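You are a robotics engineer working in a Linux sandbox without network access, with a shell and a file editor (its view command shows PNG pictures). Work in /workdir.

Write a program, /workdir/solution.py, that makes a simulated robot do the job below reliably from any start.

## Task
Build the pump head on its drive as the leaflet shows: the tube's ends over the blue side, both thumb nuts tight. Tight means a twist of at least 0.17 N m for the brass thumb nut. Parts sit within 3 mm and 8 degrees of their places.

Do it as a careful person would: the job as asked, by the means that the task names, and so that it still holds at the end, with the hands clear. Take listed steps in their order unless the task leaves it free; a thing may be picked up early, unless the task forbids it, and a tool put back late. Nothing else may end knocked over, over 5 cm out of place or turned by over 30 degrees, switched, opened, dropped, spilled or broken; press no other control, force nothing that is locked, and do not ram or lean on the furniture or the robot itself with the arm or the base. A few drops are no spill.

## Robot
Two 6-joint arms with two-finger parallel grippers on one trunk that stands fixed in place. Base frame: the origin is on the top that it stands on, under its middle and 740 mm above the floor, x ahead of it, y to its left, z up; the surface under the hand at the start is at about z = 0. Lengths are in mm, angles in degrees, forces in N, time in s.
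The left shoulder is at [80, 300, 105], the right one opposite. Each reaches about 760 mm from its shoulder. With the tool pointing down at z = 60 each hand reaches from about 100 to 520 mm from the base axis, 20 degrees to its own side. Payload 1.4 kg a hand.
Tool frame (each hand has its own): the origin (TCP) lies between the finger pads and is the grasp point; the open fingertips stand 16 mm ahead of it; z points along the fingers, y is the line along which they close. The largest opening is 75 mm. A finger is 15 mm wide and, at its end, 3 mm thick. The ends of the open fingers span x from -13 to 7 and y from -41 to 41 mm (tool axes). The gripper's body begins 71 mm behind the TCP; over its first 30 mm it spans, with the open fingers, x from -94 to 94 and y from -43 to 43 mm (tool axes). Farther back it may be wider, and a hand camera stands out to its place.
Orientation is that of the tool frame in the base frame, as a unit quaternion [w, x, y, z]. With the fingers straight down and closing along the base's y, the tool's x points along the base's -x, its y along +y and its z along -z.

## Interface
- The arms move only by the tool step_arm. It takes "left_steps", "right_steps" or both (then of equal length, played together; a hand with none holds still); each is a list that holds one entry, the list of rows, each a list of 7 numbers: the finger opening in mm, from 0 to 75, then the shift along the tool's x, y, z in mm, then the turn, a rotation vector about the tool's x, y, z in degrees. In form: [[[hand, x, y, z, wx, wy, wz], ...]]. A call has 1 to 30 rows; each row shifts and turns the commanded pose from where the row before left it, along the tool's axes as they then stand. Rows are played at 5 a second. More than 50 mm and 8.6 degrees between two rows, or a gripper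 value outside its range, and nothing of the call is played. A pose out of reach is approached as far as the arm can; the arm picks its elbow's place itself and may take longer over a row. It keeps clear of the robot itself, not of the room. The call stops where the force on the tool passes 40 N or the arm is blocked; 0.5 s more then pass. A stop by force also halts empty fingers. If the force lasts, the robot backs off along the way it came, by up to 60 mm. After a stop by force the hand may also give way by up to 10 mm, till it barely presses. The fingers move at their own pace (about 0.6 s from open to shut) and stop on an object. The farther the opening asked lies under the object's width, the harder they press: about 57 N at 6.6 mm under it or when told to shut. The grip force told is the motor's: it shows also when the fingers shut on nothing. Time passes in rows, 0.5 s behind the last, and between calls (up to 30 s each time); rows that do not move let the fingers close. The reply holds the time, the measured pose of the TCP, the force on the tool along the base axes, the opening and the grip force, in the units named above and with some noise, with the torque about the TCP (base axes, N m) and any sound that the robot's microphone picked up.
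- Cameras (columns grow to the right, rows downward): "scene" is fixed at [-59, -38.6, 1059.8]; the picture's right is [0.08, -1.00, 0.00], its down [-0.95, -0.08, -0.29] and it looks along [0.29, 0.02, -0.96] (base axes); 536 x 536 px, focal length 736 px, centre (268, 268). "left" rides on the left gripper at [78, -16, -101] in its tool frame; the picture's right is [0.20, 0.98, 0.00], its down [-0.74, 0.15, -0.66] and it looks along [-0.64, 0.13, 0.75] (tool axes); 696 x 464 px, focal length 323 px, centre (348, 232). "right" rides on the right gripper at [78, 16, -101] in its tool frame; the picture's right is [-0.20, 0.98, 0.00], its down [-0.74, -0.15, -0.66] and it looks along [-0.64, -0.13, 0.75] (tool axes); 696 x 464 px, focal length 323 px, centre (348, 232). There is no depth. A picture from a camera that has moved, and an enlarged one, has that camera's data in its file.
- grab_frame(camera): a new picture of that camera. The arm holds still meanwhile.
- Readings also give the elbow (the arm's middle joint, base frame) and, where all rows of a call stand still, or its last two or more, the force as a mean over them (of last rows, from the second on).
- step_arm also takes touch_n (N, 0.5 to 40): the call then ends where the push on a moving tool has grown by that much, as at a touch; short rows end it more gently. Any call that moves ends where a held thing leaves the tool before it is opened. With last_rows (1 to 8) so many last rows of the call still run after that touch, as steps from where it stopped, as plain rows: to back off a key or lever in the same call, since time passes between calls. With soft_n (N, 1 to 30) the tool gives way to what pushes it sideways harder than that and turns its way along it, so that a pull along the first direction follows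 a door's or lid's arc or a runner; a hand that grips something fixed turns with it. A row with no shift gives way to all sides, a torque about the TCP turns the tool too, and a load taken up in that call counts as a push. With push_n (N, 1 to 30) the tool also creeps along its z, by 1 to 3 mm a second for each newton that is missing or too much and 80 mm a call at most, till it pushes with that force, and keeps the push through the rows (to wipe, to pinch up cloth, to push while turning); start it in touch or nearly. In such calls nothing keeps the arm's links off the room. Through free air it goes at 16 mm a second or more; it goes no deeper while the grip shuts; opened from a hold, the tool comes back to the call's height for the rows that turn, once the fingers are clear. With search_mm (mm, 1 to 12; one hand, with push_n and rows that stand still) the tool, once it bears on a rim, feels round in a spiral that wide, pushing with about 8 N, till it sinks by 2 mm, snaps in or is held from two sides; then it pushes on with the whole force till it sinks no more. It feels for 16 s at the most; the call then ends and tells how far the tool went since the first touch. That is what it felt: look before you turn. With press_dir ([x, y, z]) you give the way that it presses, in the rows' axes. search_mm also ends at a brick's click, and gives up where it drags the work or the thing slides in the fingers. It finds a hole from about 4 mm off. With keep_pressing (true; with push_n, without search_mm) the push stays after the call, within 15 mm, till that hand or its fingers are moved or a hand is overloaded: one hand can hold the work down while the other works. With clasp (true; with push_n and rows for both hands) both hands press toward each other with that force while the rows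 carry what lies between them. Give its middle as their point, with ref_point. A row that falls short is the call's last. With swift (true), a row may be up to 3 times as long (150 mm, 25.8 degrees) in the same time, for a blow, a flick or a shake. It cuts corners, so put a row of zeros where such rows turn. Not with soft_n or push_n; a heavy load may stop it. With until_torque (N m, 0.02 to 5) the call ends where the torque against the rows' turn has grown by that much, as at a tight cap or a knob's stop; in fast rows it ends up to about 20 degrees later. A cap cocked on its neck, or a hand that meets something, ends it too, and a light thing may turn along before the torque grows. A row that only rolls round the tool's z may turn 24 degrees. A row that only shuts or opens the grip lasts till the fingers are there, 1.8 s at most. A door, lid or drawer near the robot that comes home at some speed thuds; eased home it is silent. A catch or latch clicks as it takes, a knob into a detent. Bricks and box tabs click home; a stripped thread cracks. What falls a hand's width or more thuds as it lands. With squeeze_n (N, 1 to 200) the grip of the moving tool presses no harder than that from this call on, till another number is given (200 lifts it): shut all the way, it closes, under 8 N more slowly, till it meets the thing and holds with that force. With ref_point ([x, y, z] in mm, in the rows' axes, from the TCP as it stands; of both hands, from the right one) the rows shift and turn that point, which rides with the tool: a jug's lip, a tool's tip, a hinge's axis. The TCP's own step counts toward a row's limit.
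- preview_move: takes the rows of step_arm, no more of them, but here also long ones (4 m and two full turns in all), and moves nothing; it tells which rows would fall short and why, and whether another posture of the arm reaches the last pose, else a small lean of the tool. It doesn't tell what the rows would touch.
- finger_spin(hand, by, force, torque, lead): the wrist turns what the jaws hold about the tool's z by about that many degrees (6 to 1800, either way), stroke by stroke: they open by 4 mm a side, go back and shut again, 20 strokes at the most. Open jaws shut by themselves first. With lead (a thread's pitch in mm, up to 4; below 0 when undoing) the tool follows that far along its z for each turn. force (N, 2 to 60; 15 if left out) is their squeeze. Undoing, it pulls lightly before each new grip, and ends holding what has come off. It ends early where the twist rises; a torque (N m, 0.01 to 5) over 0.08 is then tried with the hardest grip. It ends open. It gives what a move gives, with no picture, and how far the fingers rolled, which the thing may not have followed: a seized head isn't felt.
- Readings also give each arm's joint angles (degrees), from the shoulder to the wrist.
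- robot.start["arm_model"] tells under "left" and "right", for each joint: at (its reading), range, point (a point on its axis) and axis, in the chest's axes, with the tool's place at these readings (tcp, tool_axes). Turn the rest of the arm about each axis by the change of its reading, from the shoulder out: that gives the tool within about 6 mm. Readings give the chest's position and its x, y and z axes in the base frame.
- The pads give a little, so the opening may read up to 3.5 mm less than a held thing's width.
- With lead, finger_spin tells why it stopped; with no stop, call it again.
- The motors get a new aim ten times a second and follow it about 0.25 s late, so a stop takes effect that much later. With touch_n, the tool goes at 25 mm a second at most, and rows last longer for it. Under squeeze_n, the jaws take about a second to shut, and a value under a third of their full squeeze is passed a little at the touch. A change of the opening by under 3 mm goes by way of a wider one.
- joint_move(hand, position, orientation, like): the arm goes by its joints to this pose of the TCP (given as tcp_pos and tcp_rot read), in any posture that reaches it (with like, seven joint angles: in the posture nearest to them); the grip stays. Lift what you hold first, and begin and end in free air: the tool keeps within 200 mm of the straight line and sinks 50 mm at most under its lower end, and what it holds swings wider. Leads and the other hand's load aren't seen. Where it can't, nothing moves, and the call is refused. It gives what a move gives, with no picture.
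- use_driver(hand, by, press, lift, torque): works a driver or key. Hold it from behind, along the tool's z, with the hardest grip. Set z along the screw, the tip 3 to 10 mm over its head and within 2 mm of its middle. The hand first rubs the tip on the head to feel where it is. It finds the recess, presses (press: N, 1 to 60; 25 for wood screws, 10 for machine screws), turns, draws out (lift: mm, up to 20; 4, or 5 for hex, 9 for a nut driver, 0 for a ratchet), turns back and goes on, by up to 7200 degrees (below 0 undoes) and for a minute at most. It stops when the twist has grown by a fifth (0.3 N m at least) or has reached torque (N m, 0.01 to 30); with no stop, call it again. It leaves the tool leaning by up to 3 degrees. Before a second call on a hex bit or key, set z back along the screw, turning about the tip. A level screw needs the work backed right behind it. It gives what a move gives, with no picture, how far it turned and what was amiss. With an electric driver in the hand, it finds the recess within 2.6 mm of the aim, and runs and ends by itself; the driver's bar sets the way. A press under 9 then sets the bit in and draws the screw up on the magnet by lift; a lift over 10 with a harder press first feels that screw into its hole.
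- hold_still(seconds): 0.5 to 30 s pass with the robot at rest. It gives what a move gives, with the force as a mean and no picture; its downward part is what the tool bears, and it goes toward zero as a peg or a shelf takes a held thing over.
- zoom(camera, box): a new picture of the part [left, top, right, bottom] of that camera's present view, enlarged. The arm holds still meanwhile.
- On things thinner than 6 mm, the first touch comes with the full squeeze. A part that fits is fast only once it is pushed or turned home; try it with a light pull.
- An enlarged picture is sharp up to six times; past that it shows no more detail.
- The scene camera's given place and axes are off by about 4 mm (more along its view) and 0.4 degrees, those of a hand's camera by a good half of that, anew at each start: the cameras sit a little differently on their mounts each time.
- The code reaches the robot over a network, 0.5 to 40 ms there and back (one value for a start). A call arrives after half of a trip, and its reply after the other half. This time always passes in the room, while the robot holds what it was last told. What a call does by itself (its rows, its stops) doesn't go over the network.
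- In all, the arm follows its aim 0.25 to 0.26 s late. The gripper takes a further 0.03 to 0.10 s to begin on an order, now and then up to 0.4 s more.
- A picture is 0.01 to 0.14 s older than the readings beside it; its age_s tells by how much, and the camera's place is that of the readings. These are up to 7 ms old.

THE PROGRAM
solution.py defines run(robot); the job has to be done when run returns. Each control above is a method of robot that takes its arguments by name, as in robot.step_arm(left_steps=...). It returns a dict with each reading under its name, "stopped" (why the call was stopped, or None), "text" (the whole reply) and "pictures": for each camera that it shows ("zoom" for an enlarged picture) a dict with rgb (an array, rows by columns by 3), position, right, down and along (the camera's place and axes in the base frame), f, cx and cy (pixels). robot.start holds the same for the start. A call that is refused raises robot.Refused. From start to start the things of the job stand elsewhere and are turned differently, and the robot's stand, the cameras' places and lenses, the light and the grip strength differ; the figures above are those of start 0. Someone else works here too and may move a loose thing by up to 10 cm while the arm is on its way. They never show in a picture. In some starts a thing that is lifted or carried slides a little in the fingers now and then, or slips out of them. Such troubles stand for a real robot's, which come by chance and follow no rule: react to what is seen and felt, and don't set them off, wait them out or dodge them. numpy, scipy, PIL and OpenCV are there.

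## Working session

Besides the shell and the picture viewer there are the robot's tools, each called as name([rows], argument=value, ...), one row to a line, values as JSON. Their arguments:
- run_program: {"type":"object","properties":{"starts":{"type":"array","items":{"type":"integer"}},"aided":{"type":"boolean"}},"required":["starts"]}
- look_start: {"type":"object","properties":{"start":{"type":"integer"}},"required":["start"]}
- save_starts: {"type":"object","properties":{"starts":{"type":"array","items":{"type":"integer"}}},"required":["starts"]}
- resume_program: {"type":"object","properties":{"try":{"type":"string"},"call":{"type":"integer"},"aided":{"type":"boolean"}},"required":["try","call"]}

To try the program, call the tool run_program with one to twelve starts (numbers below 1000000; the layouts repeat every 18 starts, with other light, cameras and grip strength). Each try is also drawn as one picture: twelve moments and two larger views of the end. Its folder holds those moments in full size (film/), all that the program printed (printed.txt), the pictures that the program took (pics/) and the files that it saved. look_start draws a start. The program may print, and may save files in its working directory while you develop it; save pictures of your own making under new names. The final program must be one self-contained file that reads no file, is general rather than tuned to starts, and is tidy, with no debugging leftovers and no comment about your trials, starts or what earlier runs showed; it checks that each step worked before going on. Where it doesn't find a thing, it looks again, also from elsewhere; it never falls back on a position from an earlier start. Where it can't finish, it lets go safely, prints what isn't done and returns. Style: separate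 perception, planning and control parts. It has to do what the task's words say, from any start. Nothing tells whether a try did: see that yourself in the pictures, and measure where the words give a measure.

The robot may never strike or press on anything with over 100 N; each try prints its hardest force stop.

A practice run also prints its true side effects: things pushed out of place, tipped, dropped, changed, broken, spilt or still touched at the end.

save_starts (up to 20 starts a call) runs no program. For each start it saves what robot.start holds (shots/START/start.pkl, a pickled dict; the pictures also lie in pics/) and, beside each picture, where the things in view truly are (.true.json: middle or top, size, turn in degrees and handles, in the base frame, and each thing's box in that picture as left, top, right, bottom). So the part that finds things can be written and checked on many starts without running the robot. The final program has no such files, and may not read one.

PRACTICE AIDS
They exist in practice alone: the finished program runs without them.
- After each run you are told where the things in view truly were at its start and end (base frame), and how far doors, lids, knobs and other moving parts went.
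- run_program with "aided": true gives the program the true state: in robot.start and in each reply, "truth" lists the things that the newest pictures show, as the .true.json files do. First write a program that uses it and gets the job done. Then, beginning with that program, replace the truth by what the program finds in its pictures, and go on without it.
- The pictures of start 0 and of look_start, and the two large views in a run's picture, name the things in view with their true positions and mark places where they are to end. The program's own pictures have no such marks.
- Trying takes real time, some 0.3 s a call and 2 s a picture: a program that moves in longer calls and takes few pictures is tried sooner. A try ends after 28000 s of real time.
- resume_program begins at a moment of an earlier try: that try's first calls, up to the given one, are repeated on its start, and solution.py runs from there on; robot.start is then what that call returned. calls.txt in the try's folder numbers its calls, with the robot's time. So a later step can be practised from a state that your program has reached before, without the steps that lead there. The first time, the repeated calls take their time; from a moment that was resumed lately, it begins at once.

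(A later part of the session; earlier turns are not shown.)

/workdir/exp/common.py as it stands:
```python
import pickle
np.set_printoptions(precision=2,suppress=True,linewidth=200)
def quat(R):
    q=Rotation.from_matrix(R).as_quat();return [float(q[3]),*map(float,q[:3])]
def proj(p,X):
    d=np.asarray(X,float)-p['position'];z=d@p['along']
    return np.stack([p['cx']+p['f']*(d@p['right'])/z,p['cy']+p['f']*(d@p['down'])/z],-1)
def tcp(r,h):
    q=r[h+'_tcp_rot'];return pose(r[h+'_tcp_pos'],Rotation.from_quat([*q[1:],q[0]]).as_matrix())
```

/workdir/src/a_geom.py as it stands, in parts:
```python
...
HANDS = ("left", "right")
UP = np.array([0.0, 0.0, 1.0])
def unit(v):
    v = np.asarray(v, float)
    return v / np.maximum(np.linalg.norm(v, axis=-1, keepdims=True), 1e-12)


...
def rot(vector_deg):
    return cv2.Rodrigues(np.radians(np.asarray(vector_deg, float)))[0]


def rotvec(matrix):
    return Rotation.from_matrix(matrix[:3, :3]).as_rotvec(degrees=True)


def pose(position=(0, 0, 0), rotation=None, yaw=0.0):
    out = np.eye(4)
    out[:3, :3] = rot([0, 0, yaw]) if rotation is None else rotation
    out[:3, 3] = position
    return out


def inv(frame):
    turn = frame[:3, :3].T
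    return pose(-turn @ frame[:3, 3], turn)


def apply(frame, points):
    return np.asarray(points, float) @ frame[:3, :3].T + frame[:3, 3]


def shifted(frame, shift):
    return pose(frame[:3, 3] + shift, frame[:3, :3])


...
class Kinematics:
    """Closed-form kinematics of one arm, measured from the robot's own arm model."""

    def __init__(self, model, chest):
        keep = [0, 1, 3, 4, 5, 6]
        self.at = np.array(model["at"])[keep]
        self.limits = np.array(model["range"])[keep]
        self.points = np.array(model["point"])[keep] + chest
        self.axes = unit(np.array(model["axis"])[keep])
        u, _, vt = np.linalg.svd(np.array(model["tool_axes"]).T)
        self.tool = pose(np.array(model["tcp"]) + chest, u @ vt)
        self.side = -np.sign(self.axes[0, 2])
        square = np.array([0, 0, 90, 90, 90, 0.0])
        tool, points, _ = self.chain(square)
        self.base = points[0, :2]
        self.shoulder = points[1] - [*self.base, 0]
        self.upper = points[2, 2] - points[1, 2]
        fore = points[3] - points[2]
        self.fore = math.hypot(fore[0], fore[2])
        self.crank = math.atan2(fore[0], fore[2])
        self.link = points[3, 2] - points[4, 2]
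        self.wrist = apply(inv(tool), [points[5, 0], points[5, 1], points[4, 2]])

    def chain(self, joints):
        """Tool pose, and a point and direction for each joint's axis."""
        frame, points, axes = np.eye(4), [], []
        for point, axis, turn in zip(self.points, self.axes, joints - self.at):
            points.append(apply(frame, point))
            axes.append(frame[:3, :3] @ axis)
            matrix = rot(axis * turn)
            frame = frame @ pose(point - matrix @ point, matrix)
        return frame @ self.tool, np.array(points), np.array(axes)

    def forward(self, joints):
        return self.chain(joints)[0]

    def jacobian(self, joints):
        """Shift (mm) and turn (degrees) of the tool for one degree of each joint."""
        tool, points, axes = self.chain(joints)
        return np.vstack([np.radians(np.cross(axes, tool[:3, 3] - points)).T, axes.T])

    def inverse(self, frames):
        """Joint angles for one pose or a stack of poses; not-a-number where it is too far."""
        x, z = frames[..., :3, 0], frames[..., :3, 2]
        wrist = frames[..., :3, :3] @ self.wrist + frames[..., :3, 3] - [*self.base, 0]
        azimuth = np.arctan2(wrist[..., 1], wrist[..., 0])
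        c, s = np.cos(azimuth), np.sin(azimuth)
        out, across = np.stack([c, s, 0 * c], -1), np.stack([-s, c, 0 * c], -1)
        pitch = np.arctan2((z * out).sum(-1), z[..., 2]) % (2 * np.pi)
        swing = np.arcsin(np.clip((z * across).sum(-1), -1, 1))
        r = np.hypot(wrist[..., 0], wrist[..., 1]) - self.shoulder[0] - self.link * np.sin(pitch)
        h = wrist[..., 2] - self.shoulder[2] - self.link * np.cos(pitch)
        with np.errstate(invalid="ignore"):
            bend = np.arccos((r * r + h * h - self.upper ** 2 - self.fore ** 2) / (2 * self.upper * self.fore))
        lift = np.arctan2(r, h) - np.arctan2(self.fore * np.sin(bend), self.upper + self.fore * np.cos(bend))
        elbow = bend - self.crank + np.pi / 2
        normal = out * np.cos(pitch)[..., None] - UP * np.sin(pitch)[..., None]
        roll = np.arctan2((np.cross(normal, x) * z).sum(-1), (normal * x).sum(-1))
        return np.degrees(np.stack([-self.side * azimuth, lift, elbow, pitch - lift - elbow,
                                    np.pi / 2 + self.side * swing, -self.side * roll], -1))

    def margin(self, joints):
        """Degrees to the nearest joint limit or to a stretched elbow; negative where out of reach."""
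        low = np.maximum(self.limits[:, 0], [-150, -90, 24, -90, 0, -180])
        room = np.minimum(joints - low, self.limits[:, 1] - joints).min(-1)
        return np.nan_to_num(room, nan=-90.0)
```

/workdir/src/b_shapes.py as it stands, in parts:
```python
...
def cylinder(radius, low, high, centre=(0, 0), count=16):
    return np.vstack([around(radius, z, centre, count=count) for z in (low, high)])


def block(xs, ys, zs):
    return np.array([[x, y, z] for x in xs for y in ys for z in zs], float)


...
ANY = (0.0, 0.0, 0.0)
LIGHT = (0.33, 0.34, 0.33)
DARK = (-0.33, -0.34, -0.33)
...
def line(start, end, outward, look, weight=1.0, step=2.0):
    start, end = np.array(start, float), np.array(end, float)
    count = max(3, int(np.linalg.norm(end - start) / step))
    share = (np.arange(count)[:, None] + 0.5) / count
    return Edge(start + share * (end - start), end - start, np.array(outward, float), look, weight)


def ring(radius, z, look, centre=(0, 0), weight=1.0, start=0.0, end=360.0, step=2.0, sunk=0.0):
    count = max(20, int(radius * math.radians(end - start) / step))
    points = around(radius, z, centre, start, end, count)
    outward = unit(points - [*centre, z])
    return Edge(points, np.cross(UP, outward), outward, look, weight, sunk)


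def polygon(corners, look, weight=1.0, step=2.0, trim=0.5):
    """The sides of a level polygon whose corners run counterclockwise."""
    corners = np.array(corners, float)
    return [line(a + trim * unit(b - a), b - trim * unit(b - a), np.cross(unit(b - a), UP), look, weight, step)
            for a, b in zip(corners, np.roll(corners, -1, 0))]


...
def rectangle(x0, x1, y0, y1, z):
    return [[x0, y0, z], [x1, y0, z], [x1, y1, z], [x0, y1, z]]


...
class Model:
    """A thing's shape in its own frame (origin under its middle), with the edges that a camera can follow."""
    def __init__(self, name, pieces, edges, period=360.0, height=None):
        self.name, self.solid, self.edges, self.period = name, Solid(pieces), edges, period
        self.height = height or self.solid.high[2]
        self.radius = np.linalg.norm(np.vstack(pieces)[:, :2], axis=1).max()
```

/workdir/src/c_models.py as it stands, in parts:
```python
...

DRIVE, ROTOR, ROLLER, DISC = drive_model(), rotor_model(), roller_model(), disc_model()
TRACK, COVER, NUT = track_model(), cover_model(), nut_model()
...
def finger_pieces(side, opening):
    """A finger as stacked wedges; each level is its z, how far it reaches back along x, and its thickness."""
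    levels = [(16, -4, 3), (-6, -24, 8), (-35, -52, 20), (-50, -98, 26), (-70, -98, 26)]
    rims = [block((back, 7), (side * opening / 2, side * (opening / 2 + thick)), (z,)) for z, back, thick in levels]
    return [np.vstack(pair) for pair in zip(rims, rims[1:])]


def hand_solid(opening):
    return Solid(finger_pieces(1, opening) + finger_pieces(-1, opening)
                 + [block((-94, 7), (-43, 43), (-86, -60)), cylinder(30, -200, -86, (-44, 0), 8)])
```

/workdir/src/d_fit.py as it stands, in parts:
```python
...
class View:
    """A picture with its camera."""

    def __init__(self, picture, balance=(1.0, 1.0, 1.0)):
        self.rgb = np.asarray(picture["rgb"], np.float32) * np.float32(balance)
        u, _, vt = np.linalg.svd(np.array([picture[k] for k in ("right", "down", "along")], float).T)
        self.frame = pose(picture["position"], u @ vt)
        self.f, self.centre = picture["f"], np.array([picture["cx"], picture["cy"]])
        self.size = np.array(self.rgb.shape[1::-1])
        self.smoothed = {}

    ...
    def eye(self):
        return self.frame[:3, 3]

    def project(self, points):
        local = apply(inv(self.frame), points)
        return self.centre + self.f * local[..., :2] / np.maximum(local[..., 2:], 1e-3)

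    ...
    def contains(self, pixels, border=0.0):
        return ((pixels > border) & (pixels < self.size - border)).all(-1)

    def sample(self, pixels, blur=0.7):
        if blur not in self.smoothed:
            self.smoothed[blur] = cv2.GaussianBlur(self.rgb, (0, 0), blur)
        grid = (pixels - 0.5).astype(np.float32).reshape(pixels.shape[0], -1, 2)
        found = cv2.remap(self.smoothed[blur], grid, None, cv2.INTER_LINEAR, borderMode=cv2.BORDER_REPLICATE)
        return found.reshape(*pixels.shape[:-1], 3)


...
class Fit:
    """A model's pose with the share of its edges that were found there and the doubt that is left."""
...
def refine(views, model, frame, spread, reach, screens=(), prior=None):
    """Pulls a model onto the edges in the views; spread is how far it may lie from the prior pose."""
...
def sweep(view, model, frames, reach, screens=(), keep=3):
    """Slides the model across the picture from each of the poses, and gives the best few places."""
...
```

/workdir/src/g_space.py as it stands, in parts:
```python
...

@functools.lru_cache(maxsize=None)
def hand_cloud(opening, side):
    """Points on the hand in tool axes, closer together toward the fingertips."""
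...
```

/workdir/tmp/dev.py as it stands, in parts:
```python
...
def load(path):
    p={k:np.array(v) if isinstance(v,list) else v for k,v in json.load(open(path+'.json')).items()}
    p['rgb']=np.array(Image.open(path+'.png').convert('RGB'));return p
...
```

View /workdir/tmp/a.png

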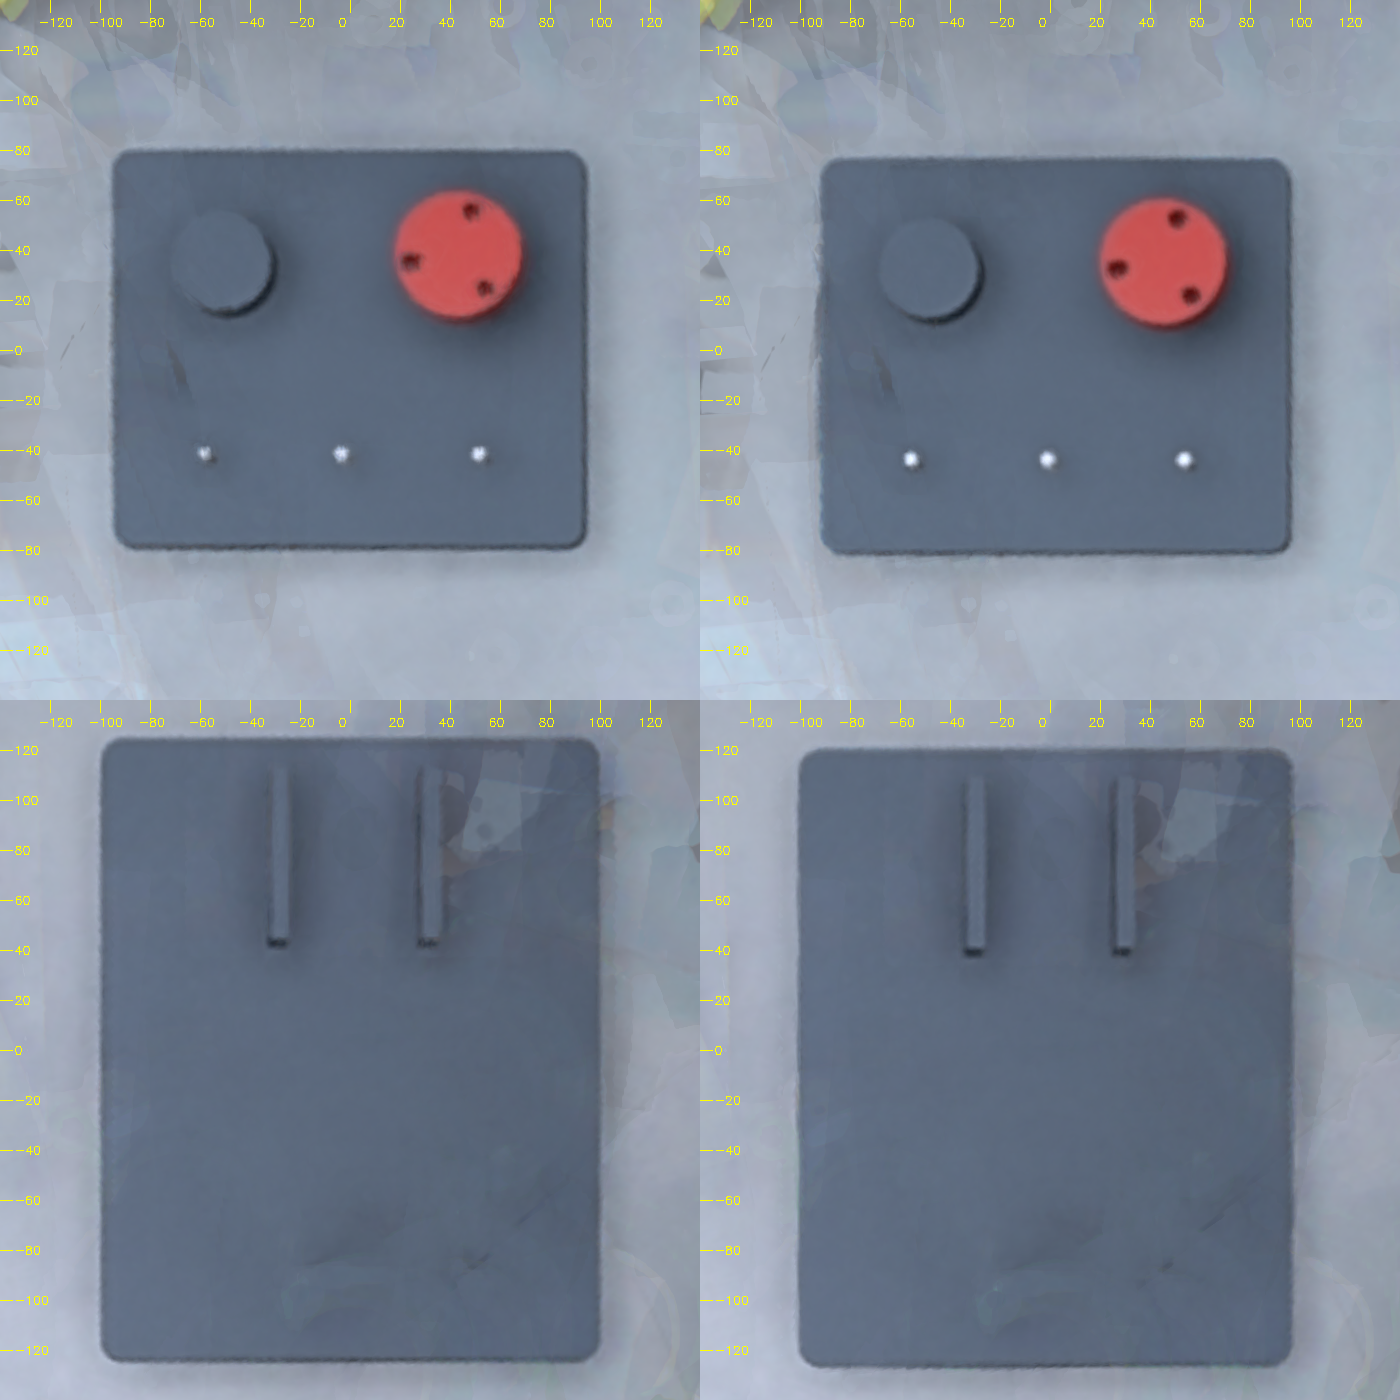

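```bash
cd /workdir; python3 - <<'EOF'
p='/workdir/src/c_models.py';s=open(p).read()
s=s.replace('''DRIVE, ROTOR, ROLLER, DISC =''','''def board_model(name, x, y, pieces, edges):
    edges = edges + polygon(rectangle(-x, x, -y, y, 6), ANY, 0.5, step=5.0, trim=10)
    edges += polygon(rectangle(-x, x, -y, y, 0), DARK, step=5.0, trim=10)
    return Model(name, [block((-x, x), (-y, y), (0, 6))] + pieces, edges)


def rotor_board_model():
    stands, pegs = [(-48, 33), (48, 33)], [(-55, -43), (0, -43), (55, -43)]
    return board_model("rotor board", 95, 80, [cylinder(20, 6, 14, c, 12) for c in stands]
                       + [cylinder(3, 6, 15, c, 6) for c in pegs],
                       [ring(20, 14, ANY, c, 0.3, step=5.0) for c in stands] + [ring(2.5, 15, LIGHT, c, 0.2) for c in pegs])


def housing_board_model():
    return board_model("housing board", 100, 125, [block((x - 4, x + 4), (40, 110), (6, 16)) for x in (-30, 30)],
                       [side for x in (-30, 30) for side in polygon(rectangle(x - 4, x + 4, 40, 110, 16), ANY, 0.3, 4.0)])


def fingertips_model():
    edges = []
    for s in (1, -1):
        y = 37.5 * s
        edges += [line((6, y, 16), (-3.3, y, 16), UP, DARK, step=0.8), line((-5.3, y, 14.9), (-22.3, y, -5), (-1, 0, 0), DARK),
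                  line((7, y + 0.5 * s, 16), (7, y + 2.3 * s, 16), UP, DARK),
                  line((7, y + 2.97 * s, 14.9), (7, y + 6.26 * s, -4.9), (0, s, 0), DARK, step=1.5)]
    return Model("fingertips", [block((-30, -29), (-1, 1), (-70, -69))], edges, height=1.0)


FINGERTIPS, BOARDS = fingertips_model(), (rotor_board_model(), housing_board_model())
DRIVE, ROTOR, ROLLER, DISC =''')
s=s.replace("levels = [(16, -4, 3), (-6, -24, 8),","levels = [(16, -4.5, 2.9), (-6, -23.5, 6.6),")
s=s.replace("def hand_solid(opening):","@functools.lru_cache(maxsize=None)\ndef hand_solid(opening):")
s+='''

class Thing:
    """A model at its place in the base frame."""

    def __init__(self, model, frame):
        self.model, self.frame = model, frame
        self.mounted = False

    @property
    def corners(self):
        return apply(self.frame, self.model.corners)

    @property
    def middle(self):
        return apply(self.frame, UP * self.model.height / 2)
'''
open(p,'w').write(s)
p='/workdir/src/b_shapes.py';s=open(p).read()
s=s.replace("        self.radius = np.linalg.norm(np.vstack(pieces)[:, :2], axis=1).max()","""        self.corners = np.vstack(pieces)
        self.radius = np.linalg.norm(self.corners[:, :2], axis=1).max()

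    @functools.cached_property
    def cloud(self):
        return self.solid.cloud(max(6.0, self.radius / 6))""")
open(p,'w').write(s)
p='/workdir/src/a_geom.py';s=open(p).read()
s=s.replace('''    return pose(frame[:3, 3] + shift, frame[:3, :3])
''','''    out = np.array(frame)
    out[..., :3, 3] += shift
    return out


def turned(frame, vector_deg, pivot):
    turn = rot(vector_deg)
    return pose(pivot - turn @ pivot, turn) @ frame
''')
s=s.replace('''    """Closed-form kinematics of one arm, measured from the robot's own arm model."""''','''    """Closed-form kinematics of one arm; the bias is how far its joints truly stand from their readings."""''')
s=s.replace("        self.side = -np.sign(self.axes[0, 2])\n","        self.side = -np.sign(self.axes[0, 2])\n        self.bias = np.zeros(6)\n")
s=s.replace("joints - self.at):","joints + self.bias - self.at):")
s=s.replace("-self.side * roll], -1))","-self.side * roll], -1)) - self.bias")
open(p,'w').write(s)
p='/workdir/src/d_fit.py';s=open(p).read()
s=s.replace('''    def __init__(self, picture, balance=(1.0, 1.0, 1.0)):''','''    def __init__(self, picture, balance=(1.0, 1.0, 1.0), frame=None):''').replace('''self.frame = pose(picture["position"], u @ vt)''','''self.frame = pose(picture["position"], u @ vt) if frame is None else frame''')
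s+='''

def match(view, model, guess, reach, spread, screens=(), turns=(0,), depths=(0,)):
    """Finds a model within so many millimetres of a guess, trying the given turns and depths along the view."""
    ray = unit(guess[:3, 3] - view.eye)
    frames = [shifted(guess @ pose(yaw=turn), ray * depth) for turn in turns for depth in depths]
    fits = [refine([view], model, frame, spread, 3.0, screens) for _, frame in sweep(view, model, frames, reach, screens)]
    return max(fits, key=lambda fit: fit.score, default=Fit(guess, 0.0, 0, np.array(spread)))
'''
open(p,'w').write(s)
EOF
cat > src/f_camera.py <<'EOF'


# ---------------------------------------------------------------- perception: cameras

class Camera:
    """Takes whole or enlarged pictures, with the table's grey balanced to the same grey in each."""

    def __init__(self, robot, name):
        self.robot, self.name = robot, name
        self.lens = View(robot.start["pictures"][name])
        self.balance = 128.0 / table_colour(self.lens)

    @property
    def frame(self):
        return self.lens.frame

    def whole(self):
        return View(self.robot.grab_frame(camera=self.name)["pictures"][self.name], self.balance, self.frame)

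    def enlarged(self, middle, width):
        size = self.lens.size
        half = np.clip(width, size[0] / 6, size[0]) * size / size[0] / 2
        middle = np.clip(middle, half, size - half)
        box = np.clip([*(middle - half), *(middle + half)], 0, [*size, *size]).tolist()
        return View(self.robot.zoom(camera=self.name, box=box)["pictures"]["zoom"], self.balance, self.frame)

    def close_up(self, points, border):
        """A picture enlarged to hold the points, with so many millimetres around them."""
        pixels = np.clip(self.lens.project(apply(self.lens.frame @ inv(self.frame), points)), 0, self.lens.size)
        extent = np.ptp(pixels, axis=0) + 2 * border * self.lens.f / np.linalg.norm(points.mean(0) - self.frame[:3, 3])
        return self.enlarged((pixels.min(0) + pixels.max(0)) / 2, (extent / self.lens.size).max() * self.lens.size[0])


class HandCamera(Camera):
    """A camera on a hand. Its mount is measured against the open fingertips."""

    def __init__(self, robot, arm):
        super().__init__(robot, arm.hand)
        self.arm = arm
        self.mount = inv(arm.tool) @ self.lens.frame
        self.mount_score = 0.0

    @property
    def frame(self):
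        return self.arm.tool @ self.mount

    def calibrate(self):
        tool = self.arm.tool
        view = self.close_up(apply(tool, block((-22, 7), (-44, 44), (-5, 16))), 12)
        fit = match(view, FINGERTIPS, tool, 9, [4, 4, 4, 0.2, 0.2, 0.2], depths=(-9, -6, -3, 0, 3, 6, 9))
        if fit.score > max(self.mount_score, 0.6):
            self.mount, self.mount_score = inv(fit.frame) @ view.frame, fit.score
        return self.mount_score > 0.85


def table_colour(view):
    """The commonest colour among the lighter parts of the table in a view."""
    grid = np.stack(np.meshgrid(np.arange(0, 480, 6.0), np.arange(-450, 450, 6.0), [0.0]), -1).reshape(-1, 3)
    pixels = view.project(grid)
    colours = view.sample(pixels[view.contains(pixels, 2)]) + 1
    shades = np.log(colours[colours.sum(1) > 0.55 * np.percentile(colours.sum(1), 80)])
    tints = shades - shades.mean(1, keepdims=True)
    weights = np.ones(len(tints))
    for width in (0.1, 0.05, 0.03, 0.03):
        weights = np.exp(-(((tints - np.average(tints, 0, weights)) / width) ** 2).sum(1) / 2) + 1e-12
    return np.exp(np.average(shades, 0, weights))
EOF
cat > src/k_arm.py <<'EOF'


# ---------------------------------------------------------------- control: one arm

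class Setback(Exception):
    """A step did not work; the job looks again and tries anew."""


class Arm:
    """Moves one arm to true tool poses, making up for the friction and the bias of its joints."""

    FRICTION = np.array([0.25, 0.7, 0.7, 0.35, 0.35, 0.3])

    def __init__(self, robot, hand):
        self.robot, self.hand = robot, hand
        model = robot.start["arm_model"][hand], np.array(robot.start["chest position"])
        self.as_read, self.kinematics = Kinematics(*model), Kinematics(*model)
        self.opening = 75.0
        self.read(robot.start)
        self.aim = self.joints
        self.lag, self.way = np.zeros(6), np.zeros(6)

    def read(self, reply):
        w, *xyz = reply[self.hand + "_tcp_rot"]
        joints = self.as_read.inverse(pose(reply[self.hand + "_tcp_pos"], Rotation.from_quat([*xyz, w]).as_matrix()))
        told = np.delete(reply[self.hand + "_joint angles"], 2)
        self.joints = joints if np.abs(joints - told).max() < 1.0 else told
        self.width = reply[self.hand + "_grip_width"]
        self.reply = reply
        if reply["stopped"]:
            self.aim = self.joints
        return reply["stopped"]

    @property
    def tool(self):
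        return self.kinematics.forward(self.joints)

    @property
    def screen(self):
        return hand_solid(round(self.width)), self.tool, 2.0

    def correct(self, true_tool):
        """Changes the bias so that the present readings mean this pose."""
        for _ in range(3):
            miss = np.concatenate([true_tool[:3, 3] - self.tool[:3, 3], rotvec(true_tool @ inv(self.tool))])
            slope = self.kinematics.jacobian(self.joints)
            self.kinematics.bias = self.kinematics.bias + np.linalg.solve(slope.T @ slope + 0.01 * np.eye(6), slope.T @ miss)

    def posture(self, tool):
        joints = self.kinematics.inverse(tool)
        if self.kinematics.margin(joints) < -2.0:
            raise Setback("a pose is out of reach")
        return joints

    def play(self, postures, openings=None, **options):
        """Plays one row for each posture; gives why the arm stopped early, or None."""
        postures = np.clip(postures, *(self.as_read.limits + [0.3, -0.3]).T)
        openings = [self.opening] * len(postures) if openings is None else openings
        for first in range(0, len(postures), 30):
            rows = []
            for joints, self.opening in zip(postures[first:first + 30], openings[first:]):
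                step = inv(self.as_read.forward(self.aim)) @ self.as_read.forward(joints)
                rows.append([float(v) for v in (self.opening, *step[:3, 3], *rotvec(step))])
                self.aim = joints
            if self.read(self.robot.step_arm(**{self.hand + "_steps": [rows]}, **options)):
                return self.reply["stopped"]
        return None

    def rows_through(self, stops, shift=40.0, turn=8.0):
        """Postures along straight lines in joint space, with the tool at most so far apart."""
        rows = []
        for a, b in zip(stops, stops[1:]):
            probe = [self.as_read.forward(q) for q in np.linspace(a, b, 13)]
            steps = [inv(p) @ q for p, q in zip(probe, probe[1:])]
            longest = max(max(np.linalg.norm(s[:3, 3]) / shift, np.linalg.norm(rotvec(s)) / turn) for s in steps)
            rows += list(np.linspace(a, b, math.ceil(12 * longest + 1e-6) + 1)[1:])
        return rows

    def jump(self, joints):
        """Goes by the joints to a posture, which also makes the commanded pose known again."""
        self.aim = np.clip(joints, *(self.as_read.limits + [1.0, -1.0]).T)
        frame = self.as_read.forward(self.aim)
        x, y, z, w = Rotation.from_matrix(frame[:3, :3]).as_quat().tolist()
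        try:
            self.read(self.robot.joint_move(hand=self.hand, position=frame[:3, 3].tolist(), orientation=[w, x, y, z],
                                            like=np.insert(self.aim, 2, 0).tolist()))
        except self.robot.Refused as refusal:
            self.aim = self.joints
            raise Setback(f"the {self.hand} arm cannot go there: {refusal}") from None

    def follow(self, stops):
        """Goes through free air along postures."""
        rows = self.rows_through([self.aim, *stops])
        self.way = np.zeros(6)
        if self.play(rows + rows[-1:]):
            raise Setback(f"the {self.hand} arm was stopped on its way: {self.reply['stopped']}")
        if np.abs(self.joints - stops[-1]).max() > 4.0:
            self.jump(stops[-1])

    def grip(self, opening, **options):
        return self.play([self.aim] * 2, [opening] * 2, **options)

    def line_to(self, goal, step):
        """Rows that take the tool straight from its aim to a pose, leading by the lag."""
        start = self.kinematics.forward(self.aim - self.lag)
        shift, turn = goal[:3, 3] - start[:3, 3], rotvec(goal @ inv(start))
        count = math.ceil(max(np.linalg.norm(shift) / step, np.linalg.norm(turn) / 4.0) + 1e-6)
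        frames = [shifted(turned(start, turn * s, start[:3, 3]), shift * s) for s in np.arange(1, count + 1) / count]
        return [self.posture(eased(self.kinematics, frame, margin=-1.0)) + self.lag for frame in frames]

    def slide(self, goal, step=4.0, **options):
        rows = self.line_to(goal, step)
        return self.play(rows + rows[-1:], **options)

    def relax(self):
        """Takes back the command to where the arm is, so that it presses no more."""
        self.lag, self.way = np.zeros(6), np.zeros(6)
        rows = self.rows_through([self.aim, self.joints])
        self.play(rows + rows[-1:])

    def settle(self, goal, tolerance, tries=4, point=(0, 0, 16)):
        """Comes down onto a pose, always from the same side in every joint, till the reading agrees with it."""
        target = self.posture(goal)
        sinking = np.linalg.solve(self.kinematics.jacobian(target), [0, 0, -1, 0, 0, 0])
        way = np.where(np.abs(sinking) > 0.02, np.sign(sinking), np.where(self.way == 0, [1, -1, 1, -1, 1, 1], self.way))
        for attempt in range(tries):
            if (way == self.way).all() and self.miss(goal, point) < tolerance:
                return
            self.lag = np.where(way == self.way, self.lag, way * self.FRICTION)
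            aim = target + self.lag
            before = aim - sinking * 4 - way * (2 * self.FRICTION + 0.2)
            rows = self.rows_through([self.aim, before], 15.0, 5.0) + [before, (before + aim) / 2, aim, aim]
            if self.play(rows):
                raise Setback(f"the {self.hand} arm met something: {self.reply['stopped']}")
            self.lag = self.lag + (1.0 if attempt == 0 else 0.6) * (target - self.joints)
            self.way = way

    def miss(self, goal, points):
        """How far the points of the tool lie beside their goal; height counts for a third."""
        return np.linalg.norm((apply(self.tool, points) - apply(goal, points)) * [1, 1, 0.33], axis=-1).max()
EOF
python3 - <<'EOF'
exec(open('/workdir/tmp/dev.py').read())
d=pickle.load(open('/workdir/shots/3/start.pkl','rb'))
for h in HANDS:
  K=Kinematics(d['arm_model'][h],np.array(d['chest position']));print(K.limits.T,K.side)
  for q in ([0,-30,100,80,90,0],[0,-45,110,85,90,0],[0,-60,130,80,90,0],[0,-20,100,85,90,0],[20,0,82,80,90,0],[0,-25,101,80,90,0]):
    T,P,A=K.chain(np.array(q,float));print(q,T[:3,3],T[:3,2],P[2],P[3],P[4])
for s in range(18):
    d=pickle.load(open(f'/workdir/shots/{s}/start.pkl','rb'));print(s,[table_colour(View(p)).round() for p in d['pictures'].values()])
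EOF
```

```text
[[-148.  -88.    2.  -88.    2. -118.]
 [ 173.  118.  175.   88.  178.  118.]] 1.0
[0, -30, 100, 80, 90, 0] [239.73 300.25 243.7 ] [ 0.5  -0.   -0.87] [-52.03 300.24 333.63] [157.68 300.23 473.79] [228.89 300.17 429.51]
[0, -45, 110, 85, 90, 0] [172.05 300.25 219.48] [ 0.5  -0.   -0.87] [-106.7   300.24  291.67] [ 89.99 300.24 449.57] [161.2  300.18 405.29]
[0, -60, 130, 80, 90, 0] [143.11 300.26 147.05] [ 0.5  -0.   -0.87] [-148.65  300.25  236.98] [ 61.06 300.24 377.15] [132.27 300.18 332.86]
[0, -20, 100, 85, 90, 0] [240.25 300.25 211.21] [ 0.26  0.   -0.97] [-10.32 300.23 353.08] [220.54 300.22 454.7 ] [277.86 300.16 393.5 ]
[20, 0, 82, 80, 90, 0] [329.39 202.19 220.39] [ 0.29 -0.11 -0.95] [ 78.78 293.39 369.01] [298.91 213.25 462.51] [355.7  192.52 404.39]
[0, -25, 101, 80, 90, 0] [249.16 300.24 224.33] [ 0.41 -0.   -0.91] [-31.6  300.23 344.27] [191.61 300.22 461.74] [257.8  300.17 410.26]
[[-148.  -88.    2.  -88.    2. -118.]
 [ 173.  118.  175.   88.  178.  118.]] -1.0
[0, -30, 100, 80, 90, 0] [ 239.7  -299.76  243.75] [ 0.5   0.   -0.87] [ -52.04 -299.74  333.7 ] [ 157.65 -299.77  473.86] [ 228.86 -299.85  429.5 ]
[0, -45, 110, 85, 90, 0] [ 171.99 -299.76  219.52] [ 0.5   0.   -0.87] [-106.73 -299.73  291.73] [  89.94 -299.76  449.64] [ 161.16 -299.85  405.28]
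[0, -60, 130, 80, 90, 0] [ 143.03 -299.75  147.09] [ 0.5   0.   -0.87] [-148.7  -299.73  237.04] [  60.99 -299.76  377.2 ] [ 132.2  -299.84  332.84]
[0, -20, 100, 85, 90, 0] [ 240.21 -299.76  211.27] [ 0.26  0.   -0.97] [ -10.32 -299.74  353.16] [ 220.52 -299.77  454.78] [ 277.83 -299.86  393.5 ]
[20, 0, 82, 80, 90, 0] [ 329.36 -201.73  220.44] [ 0.29  0.11 -0.95] [  78.78 -292.91  369.08] [ 298.91 -212.82  462.58] [ 355.73 -192.23  404.39]
[0, -25, 101, 80, 90, 0] [ 249.13 -299.76  224.38] [ 0.41  0.   -0.91] [ -31.6  -299.74  344.34] [ 191.59 -299.77  461.82] [ 257.77 -299.85  410.25]
0 [array([177., 176., 175.]), array([161., 157., 152.]), array([139., 136., 133.])]
1 [array([147., 149., 156.]), array([132., 137., 140.]), array([133., 144., 152.])]
2 [array([152., 148., 142.]), array([124., 120., 115.]), array([154., 157., 156.])]
3 [array([156., 157., 150.]), array([136., 134., 127.]), array([150., 148., 142.])]
4 [array([117., 118., 119.]), array([126., 131., 133.]), array([147., 148., 146.])]
5 [array([167., 171., 168.]), array([163., 165., 156.]), array([157., 155., 151.])]
6 [array([162., 166., 164.]), array([144., 146., 142.]), array([146., 152., 145.])]
7 [array([178., 187., 182.]), array([124., 122., 113.]), array([173., 172., 164.])]
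8 [array([196., 195., 192.]), array([199., 200., 198.]), array([134., 131., 128.])]
9 [array([143., 150., 153.]), array([148., 142., 136.]), array([133., 139., 139.])]
10 [array([164., 164., 156.]), array([138., 143., 134.]), array([156., 155., 145.])]
11 [array([153., 154., 155.]), array([191., 189., 188.]), array([122., 122., 123.])]
12 [array([172., 175., 170.]), array([114., 123., 124.]), array([167., 158., 148.])]
13 [array([136., 131., 124.]), array([138., 134., 125.]), array([127., 121., 113.])]
14 [array([147., 151., 156.]), array([172., 172., 174.]), array([183., 184., 186.])]
15 [array([132., 136., 140.]), array([138., 140., 141.]), array([107., 111., 113.])]
16 [array([171., 171., 166.]), array([159., 160., 156.]), array([182., 177., 167.])]
17 [array([151., 147., 131.]), array([124., 119., 105.]), array([143., 142., 132.])]
```

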